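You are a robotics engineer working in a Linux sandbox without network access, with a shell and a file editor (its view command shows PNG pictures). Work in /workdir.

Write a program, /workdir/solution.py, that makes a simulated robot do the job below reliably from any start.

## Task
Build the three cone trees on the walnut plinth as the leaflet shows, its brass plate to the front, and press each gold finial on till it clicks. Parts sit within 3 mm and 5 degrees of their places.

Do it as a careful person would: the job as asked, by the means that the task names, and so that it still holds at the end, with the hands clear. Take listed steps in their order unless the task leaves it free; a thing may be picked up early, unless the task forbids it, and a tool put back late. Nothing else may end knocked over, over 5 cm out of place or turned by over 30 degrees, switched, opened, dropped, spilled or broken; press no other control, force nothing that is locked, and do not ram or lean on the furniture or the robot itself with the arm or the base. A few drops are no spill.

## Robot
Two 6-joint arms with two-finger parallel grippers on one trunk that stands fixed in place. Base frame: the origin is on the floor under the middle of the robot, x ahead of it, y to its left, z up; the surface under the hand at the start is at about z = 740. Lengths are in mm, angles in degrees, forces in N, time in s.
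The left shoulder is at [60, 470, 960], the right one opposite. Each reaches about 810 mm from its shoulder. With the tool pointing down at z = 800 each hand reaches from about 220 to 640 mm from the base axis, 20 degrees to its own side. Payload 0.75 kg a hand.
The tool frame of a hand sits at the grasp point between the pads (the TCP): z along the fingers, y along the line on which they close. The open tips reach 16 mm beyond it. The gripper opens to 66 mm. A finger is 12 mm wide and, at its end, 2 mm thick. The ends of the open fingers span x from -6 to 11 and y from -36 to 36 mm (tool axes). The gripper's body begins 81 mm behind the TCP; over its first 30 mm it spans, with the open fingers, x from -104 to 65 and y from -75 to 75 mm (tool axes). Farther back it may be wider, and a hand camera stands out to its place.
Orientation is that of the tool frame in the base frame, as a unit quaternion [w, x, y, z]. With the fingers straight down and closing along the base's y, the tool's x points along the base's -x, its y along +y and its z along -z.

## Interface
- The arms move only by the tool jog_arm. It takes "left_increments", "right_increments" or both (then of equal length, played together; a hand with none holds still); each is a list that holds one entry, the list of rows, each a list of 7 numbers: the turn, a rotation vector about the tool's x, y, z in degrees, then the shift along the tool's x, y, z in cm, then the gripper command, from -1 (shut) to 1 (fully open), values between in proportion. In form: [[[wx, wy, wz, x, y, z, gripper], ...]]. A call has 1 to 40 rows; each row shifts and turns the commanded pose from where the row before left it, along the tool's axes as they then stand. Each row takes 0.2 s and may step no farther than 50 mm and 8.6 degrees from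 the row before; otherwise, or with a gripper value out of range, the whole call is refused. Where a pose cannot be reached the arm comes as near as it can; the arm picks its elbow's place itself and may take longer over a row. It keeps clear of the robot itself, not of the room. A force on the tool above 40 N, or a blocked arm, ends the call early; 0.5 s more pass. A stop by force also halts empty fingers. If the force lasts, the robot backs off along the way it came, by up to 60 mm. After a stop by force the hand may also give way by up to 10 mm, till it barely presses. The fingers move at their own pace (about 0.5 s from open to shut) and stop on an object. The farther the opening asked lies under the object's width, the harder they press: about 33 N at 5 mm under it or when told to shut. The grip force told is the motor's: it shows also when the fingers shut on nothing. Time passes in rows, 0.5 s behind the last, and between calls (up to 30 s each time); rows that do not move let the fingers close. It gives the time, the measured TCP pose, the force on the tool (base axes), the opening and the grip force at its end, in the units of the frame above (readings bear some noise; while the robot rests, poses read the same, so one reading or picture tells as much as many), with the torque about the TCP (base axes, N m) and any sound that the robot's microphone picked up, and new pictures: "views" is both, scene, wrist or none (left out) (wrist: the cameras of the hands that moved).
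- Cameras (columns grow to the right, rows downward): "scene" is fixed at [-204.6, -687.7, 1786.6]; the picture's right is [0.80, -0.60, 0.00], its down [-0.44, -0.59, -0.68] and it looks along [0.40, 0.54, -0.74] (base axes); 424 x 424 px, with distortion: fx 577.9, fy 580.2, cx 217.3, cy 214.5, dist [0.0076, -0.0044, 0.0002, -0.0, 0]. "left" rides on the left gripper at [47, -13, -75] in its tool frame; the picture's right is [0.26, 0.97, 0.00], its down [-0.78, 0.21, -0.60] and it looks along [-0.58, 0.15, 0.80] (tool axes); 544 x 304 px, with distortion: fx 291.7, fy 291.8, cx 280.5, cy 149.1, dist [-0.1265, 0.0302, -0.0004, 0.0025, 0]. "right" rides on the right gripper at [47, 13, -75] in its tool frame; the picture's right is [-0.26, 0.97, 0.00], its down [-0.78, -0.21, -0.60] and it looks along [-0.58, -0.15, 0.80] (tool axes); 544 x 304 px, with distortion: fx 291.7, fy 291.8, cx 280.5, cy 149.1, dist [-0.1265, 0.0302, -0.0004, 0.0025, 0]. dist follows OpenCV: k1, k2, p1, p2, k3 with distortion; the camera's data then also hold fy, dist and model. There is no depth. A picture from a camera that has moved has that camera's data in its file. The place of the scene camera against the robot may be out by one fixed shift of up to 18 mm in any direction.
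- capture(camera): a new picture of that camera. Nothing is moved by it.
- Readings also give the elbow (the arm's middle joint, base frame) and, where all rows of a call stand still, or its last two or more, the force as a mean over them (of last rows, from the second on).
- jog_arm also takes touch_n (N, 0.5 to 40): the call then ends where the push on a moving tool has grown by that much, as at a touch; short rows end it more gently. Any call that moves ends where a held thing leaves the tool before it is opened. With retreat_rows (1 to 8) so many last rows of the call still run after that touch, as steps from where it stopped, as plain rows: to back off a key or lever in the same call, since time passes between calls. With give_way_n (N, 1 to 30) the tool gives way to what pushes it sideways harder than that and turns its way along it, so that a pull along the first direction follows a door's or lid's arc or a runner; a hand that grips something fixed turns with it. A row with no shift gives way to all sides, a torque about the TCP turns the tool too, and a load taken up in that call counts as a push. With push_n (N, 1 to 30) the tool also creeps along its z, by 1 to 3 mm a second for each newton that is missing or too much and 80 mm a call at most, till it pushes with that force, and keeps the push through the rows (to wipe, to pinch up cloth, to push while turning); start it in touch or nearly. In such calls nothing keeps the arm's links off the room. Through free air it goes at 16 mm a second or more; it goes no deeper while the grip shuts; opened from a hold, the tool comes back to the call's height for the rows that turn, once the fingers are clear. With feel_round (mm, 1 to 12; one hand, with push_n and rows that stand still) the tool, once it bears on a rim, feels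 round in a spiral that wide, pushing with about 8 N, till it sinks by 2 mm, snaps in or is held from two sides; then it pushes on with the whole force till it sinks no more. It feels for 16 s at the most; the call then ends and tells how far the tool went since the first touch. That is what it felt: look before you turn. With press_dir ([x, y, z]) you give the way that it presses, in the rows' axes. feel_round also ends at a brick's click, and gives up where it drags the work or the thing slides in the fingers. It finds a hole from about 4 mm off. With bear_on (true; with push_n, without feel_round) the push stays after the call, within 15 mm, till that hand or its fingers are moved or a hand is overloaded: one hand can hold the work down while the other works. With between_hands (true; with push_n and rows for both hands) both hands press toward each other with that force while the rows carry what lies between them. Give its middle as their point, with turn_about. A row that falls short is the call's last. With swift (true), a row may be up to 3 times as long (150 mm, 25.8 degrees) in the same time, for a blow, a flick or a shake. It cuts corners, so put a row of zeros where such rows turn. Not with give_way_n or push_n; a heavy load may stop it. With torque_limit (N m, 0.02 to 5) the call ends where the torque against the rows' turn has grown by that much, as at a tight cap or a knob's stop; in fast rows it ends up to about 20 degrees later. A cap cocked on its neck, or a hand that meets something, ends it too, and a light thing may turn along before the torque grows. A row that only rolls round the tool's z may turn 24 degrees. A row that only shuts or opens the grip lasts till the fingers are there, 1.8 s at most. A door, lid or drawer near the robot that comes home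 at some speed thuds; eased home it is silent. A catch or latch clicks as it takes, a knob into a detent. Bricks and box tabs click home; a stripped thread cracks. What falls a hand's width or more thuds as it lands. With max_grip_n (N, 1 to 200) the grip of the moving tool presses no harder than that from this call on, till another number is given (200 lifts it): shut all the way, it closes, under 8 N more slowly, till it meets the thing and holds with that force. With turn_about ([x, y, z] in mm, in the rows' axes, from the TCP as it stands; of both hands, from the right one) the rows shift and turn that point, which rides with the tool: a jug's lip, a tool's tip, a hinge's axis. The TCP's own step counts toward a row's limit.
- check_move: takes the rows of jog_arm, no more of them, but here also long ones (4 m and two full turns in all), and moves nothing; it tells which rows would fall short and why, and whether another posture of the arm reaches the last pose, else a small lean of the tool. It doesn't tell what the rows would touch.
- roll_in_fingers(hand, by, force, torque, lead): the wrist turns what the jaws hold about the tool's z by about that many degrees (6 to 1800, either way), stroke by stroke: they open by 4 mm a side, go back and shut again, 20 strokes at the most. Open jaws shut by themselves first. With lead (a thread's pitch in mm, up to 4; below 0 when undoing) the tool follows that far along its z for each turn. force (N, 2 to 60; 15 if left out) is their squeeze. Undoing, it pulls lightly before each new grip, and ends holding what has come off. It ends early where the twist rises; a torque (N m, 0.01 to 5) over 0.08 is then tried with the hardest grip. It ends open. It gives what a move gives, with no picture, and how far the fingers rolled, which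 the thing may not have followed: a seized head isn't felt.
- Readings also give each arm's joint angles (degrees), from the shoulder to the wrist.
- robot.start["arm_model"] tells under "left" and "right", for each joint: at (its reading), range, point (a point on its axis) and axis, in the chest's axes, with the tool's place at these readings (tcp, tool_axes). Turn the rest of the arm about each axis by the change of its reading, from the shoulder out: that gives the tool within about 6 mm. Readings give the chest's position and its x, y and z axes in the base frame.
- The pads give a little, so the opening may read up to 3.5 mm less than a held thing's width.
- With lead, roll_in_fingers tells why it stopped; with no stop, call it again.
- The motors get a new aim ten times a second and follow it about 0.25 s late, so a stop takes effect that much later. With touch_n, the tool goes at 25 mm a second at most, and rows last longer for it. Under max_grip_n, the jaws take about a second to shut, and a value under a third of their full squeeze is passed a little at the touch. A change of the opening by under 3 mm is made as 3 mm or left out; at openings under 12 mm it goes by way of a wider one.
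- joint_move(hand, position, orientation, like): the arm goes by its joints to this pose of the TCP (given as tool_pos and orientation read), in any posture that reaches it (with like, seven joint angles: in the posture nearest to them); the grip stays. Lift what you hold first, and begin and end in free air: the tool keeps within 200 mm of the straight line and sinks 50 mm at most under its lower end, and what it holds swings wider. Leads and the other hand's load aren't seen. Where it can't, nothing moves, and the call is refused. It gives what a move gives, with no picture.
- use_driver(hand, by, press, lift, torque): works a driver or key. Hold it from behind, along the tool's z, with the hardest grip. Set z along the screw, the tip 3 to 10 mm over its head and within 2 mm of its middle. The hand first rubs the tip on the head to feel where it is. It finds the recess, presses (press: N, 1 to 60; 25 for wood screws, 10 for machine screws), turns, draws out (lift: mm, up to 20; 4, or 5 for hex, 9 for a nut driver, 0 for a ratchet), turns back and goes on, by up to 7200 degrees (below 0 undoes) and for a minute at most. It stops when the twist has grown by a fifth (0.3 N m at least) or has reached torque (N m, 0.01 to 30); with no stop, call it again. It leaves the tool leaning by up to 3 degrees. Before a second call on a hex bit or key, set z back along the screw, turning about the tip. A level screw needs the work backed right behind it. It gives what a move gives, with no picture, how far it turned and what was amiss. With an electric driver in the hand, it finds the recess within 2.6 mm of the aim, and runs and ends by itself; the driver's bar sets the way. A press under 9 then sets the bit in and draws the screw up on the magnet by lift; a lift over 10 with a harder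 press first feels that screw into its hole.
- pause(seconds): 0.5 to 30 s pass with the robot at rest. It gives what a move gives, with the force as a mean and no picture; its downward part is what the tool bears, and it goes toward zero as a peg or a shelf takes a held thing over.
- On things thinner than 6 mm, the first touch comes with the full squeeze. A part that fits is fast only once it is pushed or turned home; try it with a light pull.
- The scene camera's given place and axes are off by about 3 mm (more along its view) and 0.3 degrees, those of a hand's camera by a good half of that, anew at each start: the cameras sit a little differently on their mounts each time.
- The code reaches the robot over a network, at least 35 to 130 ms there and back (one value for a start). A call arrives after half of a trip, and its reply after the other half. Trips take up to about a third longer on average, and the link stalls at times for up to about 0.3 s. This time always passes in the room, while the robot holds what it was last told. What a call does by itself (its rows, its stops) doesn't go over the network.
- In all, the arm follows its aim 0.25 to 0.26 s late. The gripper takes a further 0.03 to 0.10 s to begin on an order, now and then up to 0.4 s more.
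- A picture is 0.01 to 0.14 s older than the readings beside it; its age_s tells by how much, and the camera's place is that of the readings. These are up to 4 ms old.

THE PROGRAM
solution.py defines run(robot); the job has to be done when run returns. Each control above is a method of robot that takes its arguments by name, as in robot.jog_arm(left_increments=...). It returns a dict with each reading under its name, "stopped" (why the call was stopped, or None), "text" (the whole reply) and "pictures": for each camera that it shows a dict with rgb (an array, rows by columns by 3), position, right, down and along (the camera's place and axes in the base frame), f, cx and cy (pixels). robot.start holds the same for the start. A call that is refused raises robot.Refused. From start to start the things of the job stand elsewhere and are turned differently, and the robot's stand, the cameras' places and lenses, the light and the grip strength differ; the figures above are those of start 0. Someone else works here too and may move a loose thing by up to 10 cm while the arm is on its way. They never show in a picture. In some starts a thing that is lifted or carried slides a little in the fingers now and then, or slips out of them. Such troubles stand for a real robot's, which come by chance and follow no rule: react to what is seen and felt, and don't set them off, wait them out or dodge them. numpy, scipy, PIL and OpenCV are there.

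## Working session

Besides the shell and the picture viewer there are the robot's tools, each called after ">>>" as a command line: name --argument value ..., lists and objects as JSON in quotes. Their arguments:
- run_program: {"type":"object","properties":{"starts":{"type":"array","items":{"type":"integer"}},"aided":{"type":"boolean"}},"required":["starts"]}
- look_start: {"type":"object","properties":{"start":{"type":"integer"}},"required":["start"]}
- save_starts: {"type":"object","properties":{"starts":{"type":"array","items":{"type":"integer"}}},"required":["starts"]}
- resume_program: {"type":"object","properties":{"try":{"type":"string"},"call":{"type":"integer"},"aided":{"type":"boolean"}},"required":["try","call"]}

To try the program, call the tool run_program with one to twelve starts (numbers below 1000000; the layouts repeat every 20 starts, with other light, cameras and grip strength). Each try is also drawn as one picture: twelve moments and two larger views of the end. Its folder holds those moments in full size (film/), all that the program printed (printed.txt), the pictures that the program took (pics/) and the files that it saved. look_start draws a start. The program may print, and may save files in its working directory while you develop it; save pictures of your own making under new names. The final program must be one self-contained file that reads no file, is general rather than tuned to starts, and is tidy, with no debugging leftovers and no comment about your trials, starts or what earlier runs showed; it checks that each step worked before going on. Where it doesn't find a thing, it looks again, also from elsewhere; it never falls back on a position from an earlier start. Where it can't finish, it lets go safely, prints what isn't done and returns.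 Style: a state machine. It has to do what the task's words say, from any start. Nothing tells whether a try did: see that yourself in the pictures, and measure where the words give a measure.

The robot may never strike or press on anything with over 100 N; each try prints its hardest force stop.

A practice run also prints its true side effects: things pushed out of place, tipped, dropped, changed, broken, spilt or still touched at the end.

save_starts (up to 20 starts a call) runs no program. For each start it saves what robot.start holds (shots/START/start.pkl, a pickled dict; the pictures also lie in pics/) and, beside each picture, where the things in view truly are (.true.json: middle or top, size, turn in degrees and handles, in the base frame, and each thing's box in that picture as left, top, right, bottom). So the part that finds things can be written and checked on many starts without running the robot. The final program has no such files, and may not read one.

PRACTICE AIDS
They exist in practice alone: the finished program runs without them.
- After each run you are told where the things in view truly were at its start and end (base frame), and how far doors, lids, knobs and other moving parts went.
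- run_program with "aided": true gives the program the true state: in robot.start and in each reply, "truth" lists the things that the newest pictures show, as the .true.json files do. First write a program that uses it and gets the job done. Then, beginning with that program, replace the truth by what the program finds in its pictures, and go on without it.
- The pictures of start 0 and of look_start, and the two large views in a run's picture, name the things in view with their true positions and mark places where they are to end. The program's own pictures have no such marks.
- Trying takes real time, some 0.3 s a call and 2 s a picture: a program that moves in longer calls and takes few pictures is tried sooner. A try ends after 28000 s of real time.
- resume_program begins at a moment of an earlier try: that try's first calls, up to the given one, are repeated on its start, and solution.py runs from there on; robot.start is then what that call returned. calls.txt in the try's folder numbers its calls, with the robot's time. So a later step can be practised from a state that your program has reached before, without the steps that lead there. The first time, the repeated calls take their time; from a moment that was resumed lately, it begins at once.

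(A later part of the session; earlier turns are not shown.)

```bash
cd /workdir && cat src/46_find.py src/55_scene.py
```

```text
# ----------------------------------------------------------------------------- finding parts

class Plan:
    """Top-down maps of a patch of the table, put together from several pictures."""

    CELL = 2.0

    def __init__(self, views, low, high):
        self.views = views
        xs, ys = (np.arange(a, b, self.CELL) for a, b in zip(low, high))
        self.grid = np.stack(np.meshgrid(xs, ys, [0.0], indexing="ij"), -1)[:, :, 0]
        self.levels = {}

    def level(self, height):
        """Mean edge directions, as doubled angles, on a level plane."""
        if height not in self.levels:
            coarse, size = self.grid[::4, ::4] + height * UP, self.grid.shape[1::-1]
            edges, weights = 0.0, 0.0
            cells = np.stack(np.meshgrid(np.arange(size[0]), np.arange(size[1])), -1).astype(np.float32) / 4
            for view in self.views:
                near = np.clip(400 / np.linalg.norm(coarse - view.eye, axis=-1), 0, 1.3) ** 3
                seen = cv2.erode((view.sees(coarse) * near).astype(np.float32), np.ones((3, 3)))
                weight = cv2.remap(seen, cells, None, cv2.INTER_LINEAR)[..., None]
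                uv = cv2.remap(view.project(coarse).astype(np.float32), cells, None, cv2.INTER_LINEAR)
                light = cv2.remap(view.light, uv, None, cv2.INTER_LINEAR)
                dx, dy = (cv2.Sobel(light, -1, i, 1 - i, scale=0.125) for i in (0, 1))
                xx, yy, xy = ((a * b).sum(2) for a, b in ((dx, dx), (dy, dy), (dx, dy)))
                floor = (0.12 * cv2.remap(view.level, uv, None, cv2.INTER_LINEAR)) ** 2 + 1e-9
                edges = edges + weight * np.dstack([xx - yy, 2 * xy]) / (xx + yy + floor)[..., None]
                weights = weights + weight
            self.levels[height] = edges / (weights + 0.5)
        return self.levels[height]

    def match(self, corners, height):
        """How well a closed, level outline about each cell lies on edges."""
        reach = int(np.abs(corners).max() / self.CELL) + 4
        kernel, total = np.zeros((2 * reach + 1, 2 * reach + 1, 2)), 0.0
        for a, b in zip(corners, np.roll(corners, -1, 0)):
            length, twice = np.linalg.norm(b - a), 2 * np.arctan2(*(b - a)[1::-1])
            count = int(2 * length) + 1
            cells = np.rint((a + np.outer((np.arange(count) + 0.5) / count, b - a)) / self.CELL).astype(int) + reach
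            np.add.at(kernel, (cells[:, 0], cells[:, 1]), -length / count * np.array([np.cos(twice), np.sin(twice)]))
            total += length
        kernel, edges = cv2.GaussianBlur(kernel, (0, 0), 0.5) / total, self.level(height)
        return sum(cv2.filter2D(edges[..., k], -1, kernel[..., k], borderType=cv2.BORDER_CONSTANT) for k in (0, 1))

    def best_turn(self, corners, height, angles):
        """For each cell the best match of an outline turned by one of the angles, and that angle."""
        scores = np.array([self.match(corners @ about(2, angle).T, height) for angle in angles])
        return scores.max(0), np.asarray(angles)[scores.argmax(0)]

    def peaks(self, scores, count, apart=10.0):
        size = 2 * int(apart / self.CELL) + 1
        tops = scores >= cv2.dilate(scores, np.ones((size, size)))
        order = np.argsort(-scores[tops])[:count]
        return [tuple(cell) for cell in np.argwhere(tops)[order]]


def rectangle(depth, width):
    return np.array([[-1, -1, 0], [1, -1, 0], [1, 1, 0], [-1, 1, 0]]) * [depth / 2, width / 2, 0]


TABLE_TOP = 738.0
BOARD_TOP = 746.0
STANDING = (2.0, 2.0, 0.3, 0.3, 0.3, 0.0)
TILTED = (2.5, 2.5, 2.0, 3.5, 3.5, 0.0)
LYING = (1.5, 1.5, 0.5, 1.0, 1.0, 6.0)
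TABLE_AREA = (180.0, -640.0), (780.0, 640.0)
LEAST_MATCH = {"spool": 0.42, "disc": 0.42, "cone": 0.4, "collar": 0.3, "finial": 0.3}
LEAST_SUPPORT = {"rod": 0.28, "spool": 0.38, "disc": 0.38, "cone": 0.4, "collar": 0.3, "finial": 0.38}


def nearest_views(views, point, count=6):
    return sorted((view for view in views if view.sees(point)), key=lambda view: np.linalg.norm(view.eye - point))[:count]


def gold(view, points, middle):
    """How golden (0 to 1) points look: gold has far less blue than what lies round the middle."""
    light = sample(view.light, view.project(np.vstack([middle + 26 * RING, points])))
    blue = light[:, 2] / (light.sum(1) + 0.003)
    return np.clip(1 - blue[len(RING):] / np.median(blue[:len(RING)]), 0, 1)


def finial_pose(standing, views):
    """A finial stands, unless its gold spike shows beside the ball."""
    ball = standing.at(BALL)
    axes = heading(np.arange(0, 360, 7.5))
    golden, counts = 0.0, 0.5
    for view in views:
        spikes = ball + 14.5 * axes
        clear = view.sees(spikes) & (np.linalg.norm(np.cross(spikes - ball, unit(ball - view.eye)), axis=1) > 12.8)
        golden, counts = golden + clear * gold(view, spikes, ball), counts + clear
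    if np.max(golden / counts) < 0.35:
        return standing
    axis = unit(np.maximum(golden / counts - 0.25, 0) ** 2 @ axes)
    return Pose(ball - BALL * axis, axis)


def resting_pose(kind, spot, views, board):
    """The way that a part rests with its top over a spot, and how well the pictures bear it out."""
    shape, spot = kind.shape, spot * [1, 1, 0]
    local = (spot - board.middle) @ board.rot
    beyond = np.abs(local[:2]) - board.half[:2]
    outward = board.rot[:, beyond.argmax()] * np.sign(local[beyond.argmax()])
    views = nearest_views(views, spot + (BOARD_TOP + shape.height / 2) * UP)
    if kind.role == "finial":
        standing = Pose(spot + (BOARD_TOP if beyond.max() < 0 else TABLE_TOP) * UP)
        standing, _ = fit_pose(BALL_SHAPE, standing, views, STANDING)
        if not views or np.mean([gold(view, standing.at(BALL) + 6 * RING, standing.at(BALL)) for view in views]) < 0.5:
            return standing, 0.0
        guess = finial_pose(standing, views)
        return fit_pose(shape, guess, views, STANDING if guess.axis[2] > 0.5 else LYING, BALL)
    fits = []
    if beyond.max() < 3:
        fits.append(fit_pose(shape, Pose(spot + BOARD_TOP * UP), views, STANDING))
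    if beyond.max() > shape.radius - 3:
        fits.append(fit_pose(shape, Pose(spot + TABLE_TOP * UP), views, STANDING))
    if 0 < beyond.max() < shape.radius + 12:
        axis = unit(UP + outward * 8 / (1.4 * shape.radius + 5))
        guess = Pose(spot + (BOARD_TOP - 2.5) * UP - shape.height * axis * [1, 1, 0], axis)
        fits.append(fit_pose(shape, guess, views, TILTED, shape.height))
    return max(fits, key=lambda fit: fit[1])


def find_upright(plan, kind, board, known, wanted):
    """Up to so many further parts of a kind that stand (finials may lie) clear of the known ones."""
    scores = np.mean([plan.match(radius * RING, BOARD_TOP + height) for radius, height in kind.rings], 0)
    found = []
    for cell in plan.peaks(scores, 14):
        spot = plan.grid[cell] + (BOARD_TOP + 10) * UP
        if len(found) == wanted or scores[cell] < LEAST_MATCH[kind.role]:
            break
        if any(thing.distance(spot) < min(kind.shape.radius - 6, 10) for thing in known + found):
            continue
        pose, support = resting_pose(kind, spot, plan.views, board)
        if support > LEAST_SUPPORT[kind.role]:
            found.append(Part(kind, pose))
    return found


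def find_board(plan):
    """The board under the parts, by the three edges that the robot's stand cannot hide."""
    scores, angles = plan.best_turn(rectangle(380, 900)[[0, 1, 2, 3, 2, 1]], BOARD_TOP, np.arange(-6, 6.1, 0.5))
    cell = plan.peaks(scores, 1)[0]
    return Block(plan.grid[cell] + (BOARD_TOP - 4) * UP, (380, 900, 8), about(2, angles[cell]))


def find_plinth(plan, last):
    """The plinth by the outline of its top, turned about as it was last seen."""
    was = np.degrees(np.arctan2(last.rot[1, 0], last.rot[0, 0]))
    scores, angles = plan.best_turn(rectangle(90, 320), PLINTH_TOP, was + np.arange(-30, 30.1, 0.75))
    cell = plan.peaks(scores, 1)[0]
    if scores[cell] < 0.3:
        raise Trouble("the plinth was not found")
    return plan.grid[cell] + PLINTH_TOP * UP + np.outer([-1, 0, 1], HOLE_PITCH * heading(angles[cell] + 90))


def find_rack(plan, plinth):
    """The rack in which the rods come."""
    scores, angles = plan.best_turn(rectangle(30, 200), BOARD_TOP + 25, np.arange(-20.0, 21))
    scores[plinth.distance(plan.grid + PLINTH_TOP * UP) < 15] = 0
    cell = plan.peaks(scores, 1)[0]
    if scores[cell] < 0.4:
        raise Trouble("the rack was not found")
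    return Block(plan.grid[cell] + (BOARD_TOP + 12.5) * UP, (32, 202, 25), about(2, angles[cell]))


def find_rods(plan, rack, kinds):
    """Those of the rods that stand in the rack."""
    fits = []
    for offset in (-70, 0, 70):
        guess = Pose(rack.middle + offset * rack.rot[:, 1] - 12.5 * UP)
        views = nearest_views(plan.views, guess.at(135), 8)
        fits.append([fit_pose(kind.shape, guess, views, (2, 2, 0.2, 0.7, 0.7, 0)) for kind in kinds])
    orders = itertools.permutations(range(3), len(kinds))
    order = max(orders, key=lambda slots: sum(fits[s][i][1] for i, s in enumerate(slots)))
    return [Part(kinds[i], fits[s][i][0]) for i, s in enumerate(order) if fits[s][i][1] > LEAST_SUPPORT["rod"]]


def find_leaflet(plan, rack):
    """The leaflet on its stand, which leans back behind the rack."""
    scores, angles = plan.best_turn(rectangle(0, 420), TABLE_TOP, np.arange(-25.0, 26))
    behind = plan.grid - rack.middle
    scores[(behind[..., 0] < 75) | (behind[..., 0] > 200) | (np.abs(behind[..., 1]) > 200)] = 0
    cell = plan.peaks(scores, 1)[0]
    rot = about(2, angles[cell]) @ about(1, 22)
    return Block(plan.grid[cell] + TABLE_TOP * UP + rot @ [48, 0, 160], (100, 520, 360), rot)


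# ----------------------------------------------------------------------------- the work place

ROBOT_BODY = [Block((0, 0, 810), (352, 1400, 50)), Block((60, 470, 900), (130, 130, 220)),
              Block((60, -470, 900), (130, 130, 220))]


# How far the rod's tip stands out of a cone that is right down, and how high other parts may sit.
PROTRUSION = 12.5
MOST_HEIGHT = {"rod": 4.0, "spool": 4.0, "disc": 4.0, "cone": 1.1, "collar": 4.0, "finial": 8.0}


def measured(shape, guess, views, spread):
    """The pose of a shape that has to be there, pivoted at its top."""
    pose, support = fit_pose(shape, guess, views, spread, shape.height)
    if support < 0.3:
        raise Trouble("the tree was not seen")
    return pose


def tenon_in(cone, views):
    """The pose of the rod's tip that stands out of a cone, and how well the pictures bear it out."""
    guess = Pose(cone.top() + (PROTRUSION - TENON_LENGTH) * UP)
    return fit_pose(TENON, guess, views, (0.9, 0.9, 1.5, 0.5, 0.5, 0), TENON_LENGTH)


class Scene:
    """What is known of the table: the plinth with its trees, the loose parts and what else stands there."""

    def __init__(self, holes, plan):
        self.trees = [[], [], []]
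        self.clicked = set()
        self.place_plinth(np.array(holes[:3]) * [1, 1, 0] + PLINTH_TOP * UP)
        self.take_stock(plan)

    def place_plinth(self, holes):
        self.holes, across = holes, unit(holes[2] - holes[0])
        self.plinth = Block(holes[1] - 14 * UP, (98, 328, 28), np.column_stack([np.cross(across, UP), across, UP]))
        for hole, parts in zip(holes, self.trees):
            for part in parts:
                part.pose = Pose(hole + part.kind.seat * UP)

    def follow_plinth(self, plan):
        holes = find_plinth(plan, self.plinth)
        if np.abs(holes - self.holes).max() > 3.5:
            self.place_plinth(holes)

    def things(self):
        return [self.plinth, self.rack, self.leaflet] + self.loose + [part for tree in self.trees for part in tree]

    def floor_at(self, points):
        """The height of the table, board or plinth under some points."""
        over_board, over_plinth = (block.beyond(points)[..., :2].max(-1) < 0 for block in (self.board, self.plinth))
        return np.where(over_plinth, PLINTH_TOP, np.where(over_board, BOARD_TOP, TABLE_TOP))

    def step(self):
        """The leaflet's step that is under way."""
        return min(len(parts) for parts in self.trees)

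    def wanted(self):
        """The kinds that this step still calls for, by their trees."""
        step = self.step()
        return {tree: LEAFLET[step][tree] for tree, parts in enumerate(self.trees) if len(parts) == step < len(LEAFLET)}

    def missing(self, role, held=None):
        """The kinds of that role whose parts are not held, built in or known to lie somewhere."""
        kinds = [kind for step in LEAFLET for kind in step if kind.role == role]
        for part in self.things() + [held]:
            same = [kind for kind in kinds if isinstance(part, Part) and kind.name == part.kind.name]
            if same:
                kinds.remove(same[0])
        return kinds

    def take_stock(self, plan, held=None):
        """Finds the loose parts afresh."""
        self.board = find_board(plan)
        self.rack = find_rack(plan, self.plinth)
        self.leaflet = find_leaflet(plan, self.rack)
        self.loose = []
        self.loose += find_rods(plan, self.rack, self.missing("rod", held))
        for role in ("cone", "spool", "disc", "collar", "finial"):
            kinds = self.missing(role, held)
            for name in dict.fromkeys(kind.name for kind in kinds):
                same = [kind for kind in kinds if kind.name == name]
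                self.loose += find_upright(plan, same[0], self.board, self.things(), len(same))

    def way_onto(self, tree):
        """The pose in which a tree's next part belongs, and where its foot meets the tree on the way down."""
        hole, parts = self.holes[tree], self.trees[tree]
        entry = parts[0].top() if parts else hole
        height = LEAFLET[len(parts)][tree].seat
        lean = (entry - hole) * [1, 1, 0] / max(entry[2] - hole[2], 1)
        return Pose(hole + height * (UP + lean)), entry

    def threaded_on(self, part):
        """The tree that a loose part hangs or stands on, or None."""
        offsets = part.pose.foot - self.holes
        trees = np.flatnonzero(np.hypot(offsets[:, 0], offsets[:, 1]) < 12)
        return int(trees[0]) if len(trees) and part.stands() else None

    def see_top(self, tree, views):
        """Measures, in close views, where the next part meets a tree: its hole, or its rod's tip."""
        parts, spread = self.trees[tree], (2.5, 2.5, 0.8, 0.8, 0.8, 0)
        if not parts:
            self.holes[tree] = measured(HOLE, Pose(self.holes[tree]), views, spread[:3] + (0, 0, 0)).foot
            return
        rod = parts[0]
        if len(parts) > 3:
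            cone = parts[3]
            cone.pose = measured(cone.kind.shape, cone.pose, views, spread)
            tenon, support = tenon_in(cone, views)
            top = tenon.at(TENON_LENGTH) if support > 0.3 else cone.top() + PROTRUSION * UP
        else:
            guess = Pose(rod.top() - ROD_TOP.height * rod.pose.axis, rod.pose.axis)
            top = measured(ROD_TOP, guess, views, spread).at(ROD_TOP.height)
        aside = (top - self.holes[tree]) * [1, 1, 0]
        self.holes[tree] += unit(aside) * max(np.linalg.norm(aside) - 4.5, 0)
        axis = unit(top - self.holes[tree] + 11 * UP)
        rod.pose = Pose(top - rod.kind.shape.height * axis, axis)

    def places_on(self, tree, kind):
        """The poses in which a part may have come to rest on a tree: in its place, or caught on the rod's shoulder."""
        seat, entry = self.way_onto(tree)
        return [seat] + [Pose(entry - TENON_LENGTH * UP)] * (kind.role in ("spool", "disc"))

    def see_placed(self, tree, kind, views):
        """The part of that kind, if close views show it on a tree."""
        spread, pivot = ((1, 1, 1, 1, 1, 0), 11) if kind.role == "rod" else ((2, 2, 2.5, 2, 2, 0), kind.grip)
        if kind.role == "collar":
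            cone = self.trees[tree][3]
            core = np.vstack([cone.top() + 7 * RING, cone.pose.foot + (cone.kind.shape.radius - 1.7) * RING])
            views = [view.past(Solid(core)) for view in views]
        for guess in self.places_on(tree, kind):
            pose, support = fit_pose(kind.shape, guess, views, spread, pivot)
            if support > (0.42 if kind.role == "collar" else 0.33):
                return Part(kind, pose)
        return None

    def sits(self, tree, part, views):
        """Whether a part that was seen on a tree is right down and upright."""
        role = part.kind.role
        height = part.pose.foot[2] - self.way_onto(tree)[0].foot[2]
        if role == "cone":
            tenon, support = tenon_in(part, views)
            height = part.top()[2] + PROTRUSION - tenon.at(TENON_LENGTH)[2] if support > 0.35 else height - 2
        return height < MOST_HEIGHT[role] and angle_between(part.pose.axis, UP) < (12 if role == "finial" else 6)


def gaps(points, things):
    """The distance of points from the nearest of some things, up to FAR."""
    flat = points.reshape(-1, 3)
    x, y, z = np.ascontiguousarray(flat.T)
    gap = np.full(len(flat), FAR)
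    for thing in things:
        low, high = thing.bounds()
        near = np.flatnonzero((z < high[2] + FAR) & (y > low[1] - FAR) & (y < high[1] + FAR))
        near = near[(x[near] > low[0] - FAR) & (x[near] < high[0] + FAR)]
        if len(near):
            gap[near] = np.minimum(gap[near], thing.distance(flat[near]))
    return gap.reshape(points.shape[:-1])


def arm_blocks(kin, q):
    """Boxes round an arm's hand and forearm."""
    elbow, wrist, fore, _ = kin.chain(q)
    rot, pos = kin.pose(q)
    return [Block(pos + rot @ [-22, 0, -115], (180, 150, 264), rot), Block((elbow + wrist) / 2, (100, 100, 400), fore)]


class Space:
    """How much room one hand has among the things, at a given opening and with its load."""

    def __init__(self, kin, things, opening, load=None):
        self.kin, self.things = kin, things
        self.fingers, self.body = gripper_points(round(opening), kin.side)
        if load is not None:
            self.fingers = np.vstack([self.fingers, load.surface()])

    def measure(self, q):
        """For each posture the least gap to any thing, and the lowest point of fingers and load."""
        rot, pos = self.kin.pose(q)
        elbow, wrist, _, _ = self.kin.chain(q)
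        fingers, body = (points @ np.swapaxes(rot, 1, 2) + pos[:, None] for points in (self.fingers, self.body))
        forearm = wrist[:, None] + np.linspace(0, 0.8, 7)[:, None] * (elbow - wrist)[:, None]
        forearm = (forearm[:, :, None] + 45 * np.vstack([np.eye(3), -np.eye(3)])).reshape(len(q), -1, 3)
        gap = gaps(np.concatenate([fingers, body, forearm], 1), self.things).min(1)
        return np.minimum(gap, body[..., 2].min(1) - BOARD_TOP), fingers[..., 2].min(1)

    def room(self, q):
        gap, lowest = self.measure(q)
        return np.minimum(gap, lowest - BOARD_TOP)

    def along(self, rots, places, floor=BOARD_TOP + 1):
        """For ways of tool poses (way, pose), the joint angles and each way's least gap; -1 if barred."""
        q = self.kin.joints(rots, places)
        fine = ((q > JOINT_LOW + 3) & (q < JOINT_HIGH - 3)).all((1, 2))
        least = np.full(len(q), -1.0)
        if fine.any():
            gap, lowest = (v.reshape(-1, q.shape[1]).min(1) for v in self.measure(q[fine].reshape(-1, 6)))
            least[fine] = np.where(lowest > floor, gap, -1)
        return q, least

    def route(self, start, goal, margin):
        """Corners of a free way in joint space, or None."""
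        ends = np.array([start, goal])
        rots, places = self.kin.pose(ends)
        slack = np.minimum(self.room(ends), margin) - 1.5
        nodes = [ends, self.high_postures()]
        for rot, pos in zip(rots, places):
            inward = unit((self.kin.shoulder - pos) * [1, 1, 0])
            shifts = [up * UP + back * way for up in (0, 50, 110, 190, 270) for way in (-rot[:, 2], inward)
                      for back in (0, 60, 140)]
            nodes.append(self.kin.joints(rot, pos + np.unique(shifts, axis=0)))
        nodes = np.vstack(nodes)
        nodes = np.vstack([ends, nodes[2:][~np.isnan(nodes[2:]).any(1)]])

        def free(q):
            reach = np.linalg.norm(self.kin.pose(q)[1][:, None] - places, axis=-1)
            return self.room(q) >= np.minimum((slack + 0.1 * reach).min(1), margin)

        nodes = nodes[free(nodes) | (np.arange(len(nodes)) < 2)]
        cost = np.linalg.norm((nodes[:, None] - nodes) * JOINT_LEVERS, axis=-1) + 25
        checked = set()
        for _ in range(250):
            before = dijkstra(cost, indices=1, return_predecessors=True)[1]
            if before[0] < 0:
                return None
            path = [0]
            while path[-1] != 1:
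                path.append(before[path[-1]])
            for a, b in zip(path, path[1:]):
                if (a, b) not in checked:
                    t = np.linspace(0, 1, int(cost[a, b] / 12) + 2)[1:-1, None]
                    if not free(nodes[a] + t * (nodes[b] - nodes[a])).all():
                        cost[a, b] = cost[b, a] = 0
                        break
                    checked.add((a, b))
            else:
                return nodes[path[1:]]
        return None

    def high_postures(self):
        azimuth, lean, x, y, z = np.random.default_rng(0).uniform(
            (-30, -10, 230, -480, 1000), (100, 50, 500, 60, 1150), (90, 5)).T
        side = self.kin.side
        return self.kin.joints(attitude(side * azimuth, lean), np.column_stack([x, side * y, z]))
```

```bash
cd /workdir && cat src/50_hand.py src/60_plan.py src/65_hold.py dev/wrap.py build.sh
```

```text
# ----------------------------------------------------------------------------- moving a hand

FRICTION = np.array([0.17, 0.37, 0.42, 0.16, 0.25, 0.18])
STIFFNESS = np.radians([43.0, 265.0, 227.0, 10.0, 37.0, 10.4])
FULL_OPENING = 66.0
SLIDE = 3.0
HARDEST_PUSH = 32.0


class Hand:
    """Moves one arm. Each command leads the joints by the angle that their friction takes up."""

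    def __init__(self, robot, name):
        self.robot, self.name = robot, name
        self.kin = Kinematics(1 if name == "right" else -1)
        self.grip = 1.0
        self.lead = self.sense = self.sliding = np.zeros(6)
        self.clicked = False
        self.mounts = []
        self.view = None
        self.read(robot.start)

    def read(self, reply):
        self.reply = reply
        w, x, y, z = reply[self.name + "_orientation"]
        self.told = Rotation.from_quat([x, y, z, w]).as_matrix(), np.array(reply[self.name + "_tool_pos"], float)
        self.q = self.kin.read_joints(*self.told)
        if np.isnan(self.q).any():
            self.q = np.delete(np.array(reply[self.name + "_joint angles"], float), 2)
        self.opening = float(reply[self.name + "_opening"])
        self.listen(reply)

    def listen(self, reply):
        sounds = [line for line in reply["text"].splitlines() if line.startswith("heard")]
        self.clicked |= any("snap" in sound or "click" in sound for sound in sounds)

    def pose(self):
        return self.kin.pose(self.q)

    def picture(self):
        """A new picture; each also tells once more how the camera is given to sit on the tool."""
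        reply = self.robot.capture(camera=self.name)
        self.listen(reply)
        picture = reply["pictures"][self.name]
        view, (rot, pos) = View(picture), self.told
        self.mounts.append((rot.T @ view.rot, (view.eye - pos) @ rot))
        return picture

    def fix_mount(self):
        rots, places = zip(*self.mounts)
        self.kin.mount = Rotation.from_matrix(rots).mean().as_matrix(), np.mean(places, 0)

    def look(self):
        self.view = HandView(self.picture(), self.kin, self.opening)
        self.q = self.view.q
        return self.view

    def friction(self, q):
        """The shoulder's friction grows with the arm's reach."""
        reach = np.linalg.norm((self.kin.chain(q)[1] - self.kin.shoulder)[:2])
        return FRICTION + np.array([0, 0.00163 * reach, 0, 0, 0, 0])

    def rows_to(self, aims):
        """The rows that lead from the last command through some sets of joint angles."""
        track = [self.q + self.lead]
        for aim in aims:
            rot, pos = self.kin.read_pose(np.array([track[-1], aim]))
            size = max(np.linalg.norm(pos[1] - pos[0]) / 42, np.linalg.norm(turn_of(rot[0].T @ rot[1])) / 7.5)
            track += list(np.linspace(track[-1], aim, int(size) + 2)[1:])
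        rot, pos = self.kin.read_pose(np.array(track))
        return [[*turn_of(rot[i].T @ rot[i + 1]), *((pos[i + 1] - pos[i]) @ rot[i] / 10), self.grip]
                for i in range(len(track) - 1)]

    def send(self, aims, rest=0, **options):
        """Commands the joint angles in turn, and then so many rows of rest."""
        rows = np.array(self.rows_to(aims) + [[0, 0, 0, 0, 0, 0, self.grip]] * rest, float).tolist()
        before, command = self.q, aims[-1] if len(aims) else self.q + self.lead
        for i in range(0, len(rows), 40):
            try:
                self.read(self.robot.jog_arm(**{self.name + "_increments": [rows[i:i + 40]]}, views="none", **options))
            except self.robot.Refused as refusal:
                raise Trouble(f"a move was refused: {refusal}") from refusal
            stop = self.reply["stopped"] or "out of reach" * ("out of reach" in self.reply["text"])
            if stop:
                self.lead = self.sliding = np.zeros(6)
                if "left the tool" in stop and self.grip > -1:
                    return  # Fingertips that only pressed on a thing have come off it.
                raise Trouble(f"the {self.name} arm stopped early: {stop}")
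        self.lead = command - self.q
        self.sliding = self.sense * (self.sense * (self.q - before) * JOINT_LEVERS > SLIDE)

    def make_up(self, share, expected=0.0):
        """Has the next commands make up for a share of the joints' lag that friction doesn't explain."""
        lag, friction = self.lead - expected, self.friction(self.q)
        explained = np.where(self.sliding != 0, self.sliding * friction, np.clip(lag, -friction, friction))
        self.lead = self.lead - share * (lag - explained)
        return share * (lag - explained)

    def aims_for(self, track):
        """The commands under which the joints follow a track of joint angles."""
        ways = np.diff(np.vstack([self.q, track]), axis=0) * JOINT_LEVERS
        senses = np.clip(ways * len(track) / 0.3, -1, 1)
        self.sense = np.trunc(senses[-1])
        return [q + sense * self.friction(q) for q, sense in zip(track, senses)]

    def joints(self, rot, pos):
        q = self.kin.joints(rot, pos)
        if np.isnan(q).any():
            raise Trouble(f"a place is out of the {self.name} arm's reach")
        return q

    def slide(self, rot, pos, step=12.0, free=True, **options):
        """Moves the tool along the straight way to a true pose; free tells that it meets nothing."""
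        rot0, pos0 = self.pose()
        swing, length = turn_of(rot @ rot0.T), np.linalg.norm(pos - pos0)
        count = int(max(length / step, np.linalg.norm(swing) / 4)) + 1
        t = np.arange(1, count + 1)[:, None] / count
        self.send(self.aims_for(self.joints(turn(t * swing) @ rot0, pos0 + t * (pos - pos0))), **options)
        if free:
            self.make_up(0.45 if length < 30 else 0.8)

    def settle(self, rot, pos, within, tries):
        """Corrects till the tool is at the pose."""
        for _ in range(tries):
            if np.linalg.norm(self.pose()[1] - pos) < within:
                break
            self.slide(rot, pos)

    def push(self, rot, pos, force, trim):
        """Leads the joints beyond a pose by what makes the tool push down with that force."""
        q = self.joints(rot, pos)
        sinking = (pos[2] - self.kin.pose(q + 0.01 * np.eye(6))[1][:, 2]) / np.radians(0.01) / 1000
        aim = q + np.sign(self.joints(rot, pos - UP) - q) * self.friction(q) + force * sinking / STIFFNESS + trim
        self.ease_to(aim)

    def bear_down(self, rot, pos, lowest):
        """Pushes straight down at a place, harder and harder, till it clicks or the tool gets that low."""
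        trim = np.zeros(6)
        for force in np.arange(1.5, HARDEST_PUSH, 1.5):
            self.push(rot, pos * [1, 1, 0] + self.pose()[1] * UP, force, trim)
            place = self.pose()[1]
            stray = np.linalg.norm((place - pos)[:2])
            if self.clicked or place[2] < lowest or stray > 8 or self.reply[self.name + "_force"][2] > HARDEST_PUSH:
                break
            if force < 5:
                pos = (pos + place) / 2
            share = 0.7 * (1 - 0.8 / max(stray, 0.8))
            trim = 0.95 * trim + share * (self.joints(rot, pos * [1, 1, 0] + place * UP) - self.q)
        self.relax()

    def ease_to(self, aim):
        last = self.q + self.lead
        count = int(np.linalg.norm((aim - last) * JOINT_LEVERS) / 8) + 1
        self.send(np.linspace(last, aim, count + 1)[1:])

    def relax(self):
        """Stops pushing on whatever the tool touches."""
        self.ease_to(self.q)

    def travel(self, corners, pace=1.0):
        """Runs along straight lines in joint space, slowly at both ends."""
        corners = np.vstack([self.q, corners])
        fine = np.vstack([np.linspace(a, b, 60, endpoint=False) for a, b in zip(corners, corners[1:])] + [corners[-1]])
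        rot, pos = self.kin.read_pose(fine)
        swing = np.linalg.norm(turn_of(np.swapaxes(rot[:-1], 1, 2) @ rot[1:]), axis=1)
        steps = np.maximum(np.linalg.norm(np.diff(pos, axis=0), axis=1), 5 * swing) + 1e-6
        done = np.cumsum(steps) - steps / 2
        speed = pace * np.minimum(32, 10 + 0.4 * np.minimum(done, steps.sum() - done))
        clock = np.concatenate([[0], np.cumsum(steps / speed)])
        ticks = np.linspace(0, clock[-1], int(clock[-1]) + 2)[1:]
        self.send(self.aims_for(np.column_stack([np.interp(ticks, clock, angles) for angles in fine.T])), rest=1)
        self.make_up(1.0)

    def set_opening(self, width, rest=2, **options):
        self.grip = float(np.clip(2 * width / FULL_OPENING - 1, -1, 1))
        self.send([], rest, **options)


# ----------------------------------------------------------------------------- choosing postures

AZIMUTHS = np.arange(-180, 180, 6.0)
LEANS = (35, 25, 45, 55, 70, 90, 18, 10)
STAND_OFF = 65.0
DESCENT = 6.0
HOVER = 17.0
LIFT = 45.0
PAD_MIDDLE = 3.0
# A finial is pressed with the fingertips, which stand on its shoulders either side of the spike.
PRESS_OPENING = 16.0
OVER_FINIAL = 18.0
PRESSED_BALL = np.array([4.0, 0.0, 25.5])


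def way_cost(q, gap, least=2.5):
    """Prefers room, and postures away from full stretch and from the joints' limits."""
    q = np.nan_to_num(q)
    excess = [(60 - q[..., 2]) / 22, (32 - q[..., 4]) / 9, (q[..., 4] - 105) / 9, np.abs(q[..., 3]) / 45,
              (np.abs(q[..., 5]) - 60) / 50]
    strain = sum(np.maximum(term, 0) ** 2 for term in excess).max(1)
    return np.where(gap >= least, strain + (np.maximum(12 - gap, 0) / 4) ** 2, np.inf)


def grip_pose(scene, part, rot):
    """Where the tool stands when it grips a part with that rotation, and by how much the floor holds it up."""
    kind = part.kind
    place = part.pose.at(kind.grip) - rot @ [PAD_MIDDLE, 0, kind.depth]
    halves = np.outer([-1, 1], [kind.width / 2, kind.opening / 2 + 2]).ravel()
    tips = box((-1, 8), halves, (16.5,)) @ np.swapaxes(rot, -1, -2) + place[..., None, :]
    raised = np.maximum((scene.floor_at(tips) - 1.5 - tips[..., 2]).max(-1), 0)
    return place + raised[..., None] * UP, raised


def press_pose(finial, rot):
    return finial.pose.at(BALL) - rot @ PRESSED_BALL


def planned_load(kind, lean):
    """A part as it would sit in the fingers, in the tool's axes."""
    axis = UP @ attitude(0, lean)
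    return Part(kind, Pose([PAD_MIDDLE, 0, kind.depth] - kind.grip * axis, axis))


def best_pick(kin, things, scene, part, lean):
    """The cost of the best way to pick a part up, with the tool's rotation and the fingers' opening."""
    kind = part.kind
    rots = frame_of(part.pose.axis) @ attitude(AZIMUTHS, lean)
    places, raised = grip_pose(scene, part, rots)
    ups, backs = np.array([0, 1, 0.6, 0])[:, None] * DESCENT, np.array([0, 0, 0.4, 1])[:, None] * STAND_OFF
    ways = places[:, None] + ups * UP - backs * rots[:, None, :, 2]
    others = [thing for thing in things if thing is not part]
    if not part.stands() and part.bounds()[0][2] > PLINTH_TOP - 8:
        others = [thing for thing in others if thing is not scene.plinth]
    floor = TABLE_TOP - 3
    lifts = places[:, None] + np.array([[0, 0, 20], [0, 0, LIFT]])
    lifting = Space(kin, others, kind.width).along(rots[:, None], lifts, floor)[1]
    picks = []
    for opening, penalty in ((kind.opening, 0.0), (kind.width + 11, 2.5)):
        q, gap = Space(kin, others, opening).along(rots[:, None], ways, floor)
        own = Space(kin, [part], opening).along(rots[:, None], ways, floor)[1]
        gap = np.where((own > 1.5) & (raised < 6.5), np.minimum(gap, lifting), -1)
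        cost = way_cost(q, gap) + (raised / 2.5) ** 2 + penalty
        picks.append((cost.min(), rots[cost.argmin()], opening))
    return min(picks, key=lambda pick: pick[0])


def best_seating(kin, things, load, seat, entry, least=5.5):
    """The cost of the best way to lower a load from entry into a pose, and the tool's rotation."""
    forward = unit(np.cross([0, 1, 0], load.pose.axis))
    upright = np.array([forward, np.cross(load.pose.axis, forward), load.pose.axis])
    rots = frame_of(seat.axis) @ about(2, AZIMUTHS) @ upright
    places = np.linspace(entry + HOVER * UP, seat.foot + 2 * UP, 5) - (rots @ load.pose.foot)[:, None]
    retreat = places[:, -1:] - np.array([[0.4], [1]]) * STAND_OFF * rots[:, None, :, 2]
    ways = np.concatenate([places, retreat], 1)
    cost = way_cost(*Space(kin, things, load.kind.opening).along(rots[:, None], ways, BOARD_TOP - 1), least)
    return cost.min(), rots[cost.argmin()]


def best_press(kin, things, finial):
    """The cost of the best way to press a finial home, and the tool's rotation."""
    azimuths, leans = (grid.ravel() for grid in np.meshgrid(AZIMUTHS, (0, 5, 10, 15, 20, 25, 32)))
    rots = attitude(azimuths, leans)
    ways = press_pose(finial, rots)[:, None] + np.array([[0, 0, -6], [0, 0, OVER_FINIAL]])
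    others = [thing for thing in things if thing is not finial]
    cost = way_cost(*Space(kin, others, finial.kind.opening).along(rots[:, None], ways)) + (leans / 10) ** 2
    return cost.min(), rots[cost.argmin()]


def vantages(space, eye, marks, near, ignoring, rng):
    """Up to two postures, close to a given one, from which the camera sees the marks from different sides.

    eye is the camera's view in the tool's axes."""
    swing, lean, reach, u, v = rng.uniform((-65, 0, 100, 0.12, 0.15), (65, 42, 210, 0.88, 0.85), (1200, 5)).T
    across = space.kin.pose(near)[0][:, 1]
    rots = attitude(np.degrees(np.arctan2(-across[0], across[1])) + swing, lean)
    spots = eye.eye + reach[:, None] * eye.rays(np.column_stack([u, v]) * eye.size)
    places = marks[0] - (rots @ spots[..., None])[..., 0]
    seen = eye.sees((marks - places[:, None]) @ rots, 8).mean(1)
    keep = np.flatnonzero(seen > 0.5)
    q, gap = space.along(rots[keep, None], places[keep, None])
    keep, q, gap = keep[gap > 14], q[gap > 14], gap[gap > 14]
    if not len(keep):
        return []
    eyes = places[keep] + rots[keep] @ eye.eye
    lines = marks + np.linspace(0.05, 0.8, 16)[:, None, None, None] * (eyes[:, None] - marks)
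    hidden = (gaps(lines, [thing for thing in space.things if thing not in ignoring]) < 1).any(0).mean(1)
    effort = np.linalg.norm((q[:, 0] - near) * JOINT_LEVERS, axis=1)
    cost = 12 * (1 - seen[keep] + hidden) + 0.5 * way_cost(q, gap - 10) + reach[keep] / 100 + effort / 300
    bearings = unit(eyes - marks[0])
    first = cost.argmin()
    apart = np.degrees(np.arccos(np.clip(bearings @ bearings[first], -1, 1)))
    second = (cost + (np.maximum(40 - apart, 0) / 16) ** 2).argmin()
    return [q[i, 0] for i in dict.fromkeys((second, first))]


# ----------------------------------------------------------------------------- a part in the hand

IN_HAND = (0.8, 0.7, 0.8, 0.4, 0.8, 0.4)
SLID = (4.0, 0.7, 4.0, 1.0, 6.0, 1.0)
# Offsets to try at a mouth: along the camera's line of sight, which it judges worst, and across it.
PECKS = [(0, 0), (1.4, 0), (-1.4, 0), (0, 1.3), (0, -1.3), (2.9, 0), (-2.9, 0)]


class Hold:
    """A part in a hand's fingers; its moves are those of the part's foot."""

    def __init__(self, hand, part):
        self.hand, self.kind = hand, part.kind
        self.rot, pos = hand.pose()
        pose = part.pose.within(self.rot, pos)
        axis = unit(pose.axis * [1, 0, 1])
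        self.gripped = Pose(pose.at(self.kind.grip) * [1, 0, 1] - self.kind.grip * axis, axis)
        self.load = Part(self.kind, self.gripped)

    def look(self):
        """A picture, in which the part's place in the fingers is measured anew."""
        view = self.hand.look()
        shape, views, pivot = self.kind.shape, [view.from_tool()], self.kind.grip
        pose, support = fit_pose(shape, self.gripped, views, IN_HAND, pivot)
        swings = (0,) if support > 0.38 else (0, -15, 15, -30, 30, -45, 45)
        guesses = [self.gripped.stepped(np.array([0, 0, 0, 0, swing, 0.0]), pivot) for swing in swings]
        slid, better = max((fit_pose(shape, guess, views, SLID, pivot) for guess in guesses), key=lambda fit: fit[1])
        if better > max(support + 0.12, 0.35):
            pose = self.gripped = slid
        self.load.pose, self.support = pose, max(support, better)
        self.hand.view = view.past(Solid(self.load.surface()), *view.tool)
        return self.hand.view

    def firm(self):
        """Whether the fingers' opening tells that the part is between them."""
        return abs(self.hand.opening - self.kind.width) < 4.8

    def pose(self):
        return self.load.pose.moved(*self.hand.pose())

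    def check(self, axis=UP):
        """Looks at the part, and aims the tool so that the part's axis is the given one."""
        view = self.look()
        now = self.rot @ self.load.pose.axis
        tilt = angle_between(now, axis)
        if not self.firm() or tilt > 12:
            raise Trouble(f"the {self.kind.name} has slid in the fingers")
        if tilt > 0.7:
            self.rot = turn(tilt * unit(np.cross(now, axis))) @ self.rot
        return view

    def tool_place(self, foot):
        return foot - self.rot @ self.load.pose.foot

    def move(self, foot, **options):
        self.hand.slide(self.rot, self.tool_place(foot), **options)

    def rise(self, height):
        """Draws the part straight up till its foot is at that height."""
        foot = self.pose().foot
        for z in np.linspace(foot[2], height, max(int((height - foot[2]) / 10), 0) + 2)[1:]:
            self.move(foot * [1, 1, 0] + z * UP, step=5.0)

    def sink(self, start, end, step, patience):
        """Works the foot down a line to its end; False once it makes no headway so many times."""
        aim = lowest = self.pose().foot[2]
        stalls, strain = 0, np.zeros(6)
        while lowest > end[2] and stalls < patience:
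            urge = 2.0 * max(stalls - 1, 0)
            aim = max(aim - step, lowest - max(step, 6) - urge, end[2] - 3.5 - urge)
            foot = end + (start - end) * np.clip((aim - end[2]) / (start[2] - end[2]), 0, 1)
            self.move(foot * [1, 1, 0] + aim * UP, step=5.0, free=False)
            height = self.pose().foot[2]
            reached, wanted = (self.hand.joints(self.rot, self.tool_place(foot * [1, 1, 0] + z * UP)) for z in (height, aim))
            made_up = self.hand.make_up(0.45, (wanted - reached) * np.clip(1 - (lowest - height) / step, 0, 1))
            stalls = stalls + (height > aim + 3) if height > lowest - 0.8 else 0
            strain = strain + made_up if stalls else np.zeros(6)
            lowest = min(lowest, height)
        self.hand.lead = self.hand.lead + strain
        return lowest <= end[2]

    def enter(self, mouth):
        """Pecks about a mouth till the foot passes it; gives the place at which it did."""
        for along, across in PECKS:
            spot = mouth + along * np.cross(self.rot[:, 1], UP) + across * self.rot[:, 1] * [1, 1, 0]
            for above in (8, 5, 2.5):
                self.move(spot + above * UP)
            if self.sink(spot, spot - 4 * UP, 2.5, 3):
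                return spot - 4 * UP
            self.move(spot + 5 * UP, free=False)
            self.check()
        raise Trouble(f"the {self.kind.name} did not go on")

    def set_down(self, start, seat):
        """Lowers the part till it is on its seat or bears on something; gives its height over the seat."""
        near = seat + (start - seat) * min(0.9, 8 / (start[2] - seat[2]))
        if self.sink(start, near, 8, 5):
            self.sink(near, seat + UP, 2.5, 2)
        return self.pose().foot[2] - seat[2]


# ===== development wrapper (not part of the final program)
import pickle, time, traceback, sys
np.set_printoptions(precision=1, suppress=True, linewidth=170)
LOGF = None
def log(*a): print(*a, file=LOGF, flush=True)
class Recorder:
    def __init__(s, robot):
        s.robot, s.start, s.Refused, s.n, s.t = robot, robot.start, robot.Refused, 0, 0
        s.f = open('tape.pkl', 'wb'); pickle.dump(dict(robot.start), s.f); s.truth = []
    def __getattr__(s, name):
        def call(**k):
            r = getattr(s.robot, name)(**k); s.n += 1; s.t = r.get('t', s.t)
            pickle.dump((name, k, dict(r)), s.f); s.f.flush()
            if name == 'capture': s.truth = r.get('truth') or []
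            odd = [l for l in r['text'].split('\n') if l.startswith('heard') or 'reach' in l]
            if r.get('stopped') or odd: log('      !!', s.n, r.get('stopped'), odd)
            return r
        return call
DEV = {}
def wrap(owner, name, after=None, before=None):
    fn = getattr(owner, name) if not isinstance(owner, dict) else owner[name]
    def w(*a, **k):
        if before: before(*a, **k)
        r = fn(*a, **k)
        if after: after(r, *a, **k)
        return r
    w.__name__ = name
    if isinstance(owner, dict): owner[name] = w
    else: setattr(owner, name, w)
def tilt(p): return angle_between(p.axis, UP)
def near_truth(name, P):
    T = [t for t in DEV['rec'].truth if name.split()[-1] in t['name']]
    if not T: return ''
    t = min(T, key=lambda t: np.linalg.norm(np.array(t['centre']) - P)); return f"T{t['centre']} {t['tilt']}"
def instrument():
    rec = lambda: DEV['rec']
    for n in [n for n in ('calibrate survey choose approach grasp carry sight mate leave release recover finish press inspect').split() if hasattr(Job, n)]:
        wrap(Job, n, before=lambda j, n=n: log(f'[{rec().n} t{rec().t:.0f} c{time.process_time():.0f}] {n}'))
    def chosen(r, j):
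        m = j.move
        if m: log('   ==', m.hand.name, ('press ' if r.__name__ == 'press' else '') + m.part.kind.name, m.part.pose.foot, 'tilt %.0f' % tilt(m.part.pose), '->', m.tree, m.rest and (m.rest.foot, m.rest.axis), 'lean %.0f' % angle_between(-m.rot[:, 2], m.part.pose.axis), 'q', m.hand.kin.joints(m.rot, grip_pose(j.scene, m.part, m.rot)[0]))
    wrap(Job, 'choose', after=chosen, before=lambda j: open('state_%d.pkl' % rec().n, 'wb').write(freeze(j)))
    def stock(r, s, plan, held=None): log('   stock', len(s.loose), [(p.kind.name.split()[0][:5], *p.pose.foot.round().astype(int).tolist(), round(tilt(p.pose))) for p in s.loose], 'holes', s.holes.ravel())
    wrap(Scene, 'take_stock', after=stock)
    FITS = open('fits.pkl', 'wb')
    wrap(HandView, '__init__', after=lambda r, v, *a: setattr(v, 'n', rec().n))
    def record(who, r, shape, guess, views, spread, pivot):
        name = next((k.name for st in LEAFLET for k in st if k.shape is shape), None) or next(k for k, v in globals().items() if v is shape)
        vs = [(v.n, v.rot, v.eye, [(a, b, [x.corners.astype('f4') for x in c]) for a, b, c in v.screens], v.tool) for v in views]
        pickle.dump(dict(who=who, name=name, n=rec().n, guess=(guess.foot, guess.axis), spread=spread, pivot=pivot, views=vs, pose=(r[0].foot, r[0].axis), support=r[1], truth=rec().truth), FITS); FITS.flush()
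    def fitted(r, shape, guess, views, spread, pivot=0.0):
        who = sys._getframe(2).f_code.co_name
        if who == 'look' and spread is IN_HAND: record(who, r, shape, guess, views, spread, pivot)
        if who in ('resting_pose', 'find_rods', '<listcomp>', '<genexpr>', 'look', 'lying_pose', 'find_fallen'): return
        record(who, r, shape, guess, views, spread, pivot)
        log('   fit', who, 'd', r[0].at(pivot) - guess.at(pivot), 'foot', r[0].foot, 'tilt %.1f sup %.2f' % (tilt(r[0]), r[1]), near_truth(DEV['job'].move.part.kind.name, r[0].foot) if DEV['job'].move else '')
    wrap(globals(), 'fit_pose', after=fitted)
    def looked(r, h):
        p = h.load.pose; log('   held', rec().n, p.at(h.kind.grip), 'lean %.1f side %.1f sup %.2f' % (np.degrees(np.arctan2(-p.axis[0], -p.axis[2])), np.degrees(p.axis[1]), h.support), 'open', h.hand.opening, 'mid', h.pose().at(h.kind.shape.height / 2), near_truth(h.kind.name, h.pose().foot))
    wrap(Hold, 'look', after=looked)
    def held(r, h, hand, part): log('   grip', h.gripped.at(h.kind.grip), 'lean %.1f' % np.degrees(np.arctan2(-h.gripped.axis[0], -h.gripped.axis[2])), 'open', hand.opening, 'y off %.1f' % part.pose.within(*hand.pose()).at(h.kind.grip)[1])
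    wrap(Hold, '__init__', after=held)
    def moved(r, h, foot, **k): DEV.setdefault('mv', []).append((foot[2], h.pose().foot - foot))
    wrap(Hold, 'move', after=moved)
    def flush(tag):
        def f(r, h, *a, **k): log('     ', tag, rec().n, r if r is not None else '', ' '.join('%.0f:(%.1f %.1f %.1f)' % (z, *e) for z, e in DEV.pop('mv', [])))
        return f
    wrap(Hold, 'sink', after=flush('sink'))
    def pushed(r, hand, rot, pos, force, trim): log('      push', force, 'z %.1f' % hand.pose()[1][2], hand.pose()[1] - pos, np.array(hand.reply[hand.name + '_force']), hand.opening)
    wrap(Hand, 'push', after=pushed)
    def travelled(r, hand, corners, *a, **k):
        if DEV['job'].scene: log('      go', hand.name, len(corners), hand.q, 'miss', hand.pose()[1] - hand.kin.pose(corners[-1])[1])
    wrap(Hand, 'travel', after=travelled)
    wrap(Scene, 'sits', after=lambda r, s, tree, part, views: log('   book', tree, part.kind.name, r, len(views)))
    wrap(Trouble, '__init__', before=lambda s, *a: log('   TROUBLE', rec().n, *a))
    wrap(Job, '__init__', before=lambda j, r: DEV.update(job=j))
import io, base64, zlib
def freeze(job):
    class P(pickle.Pickler):
        def persistent_id(s, o):
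            if o is DEV['rec']: return ('robot',)
            if isinstance(o, Kind): return ('kind',) + next((i, k) for i, st in enumerate(LEAFLET) for k, x in enumerate(st) if x is o)
            if isinstance(o, type) and o.__name__ in ('Job Hand Kinematics Scene Block Part Pose Move').split(): return ('cls', o.__name__)
            if isinstance(o, dict) and 'text' in o or isinstance(o, View): return ('none',)
    f = io.BytesIO(); d = {k: v for k, v in job.__dict__.items() if k not in ('move', 'hold')}; P(f).dump(d); return f.getvalue()
def thaw(data):
    class U(pickle.Unpickler):
        def persistent_load(s, p):
            return {'robot': lambda: DEV['rec'], 'kind': lambda: LEAFLET[p[1]][p[2]], 'cls': lambda: globals()[p[1]], 'none': lambda: None}[p[0]]()
    return U(io.BytesIO(data)).load()
RESUME = None
def real_run(robot):
    job = Job(robot)
    if RESUME:
        job.__dict__.update(thaw(zlib.decompress(base64.b64decode(RESUME[1])))); robot.n = RESUME[0]
        for h in job.hands: h.read(robot.start) if h.name + '_opening' in robot.start else None; h.look()
        job.calibrate = job.choose
    job.run()
def run(robot):
    global LOGF
    LOGF = open('log.txt', 'w'); DEV['rec'] = Recorder(robot); instrument()
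    try: real_run(DEV['rec'])
    except Exception:
        log(traceback.format_exc()); print(traceback.format_exc()[-200:])
    s = DEV['job'].scene
    print('built', [len(t) for t in s.trees] if s else None, 'calls', DEV['rec'].n, 'cpu %.0f' % time.process_time(), 'MB', __import__('resource').getrusage(0).ru_maxrss // 1024)
#!/bin/bash
cd /workdir; cat src/*.py > solution.py; [ "$1" = final ] || cat dev/wrap.py >> solution.py; python3 -m py_compile solution.py && python3 -m pyflakes solution.py 2>/dev/null | head
```

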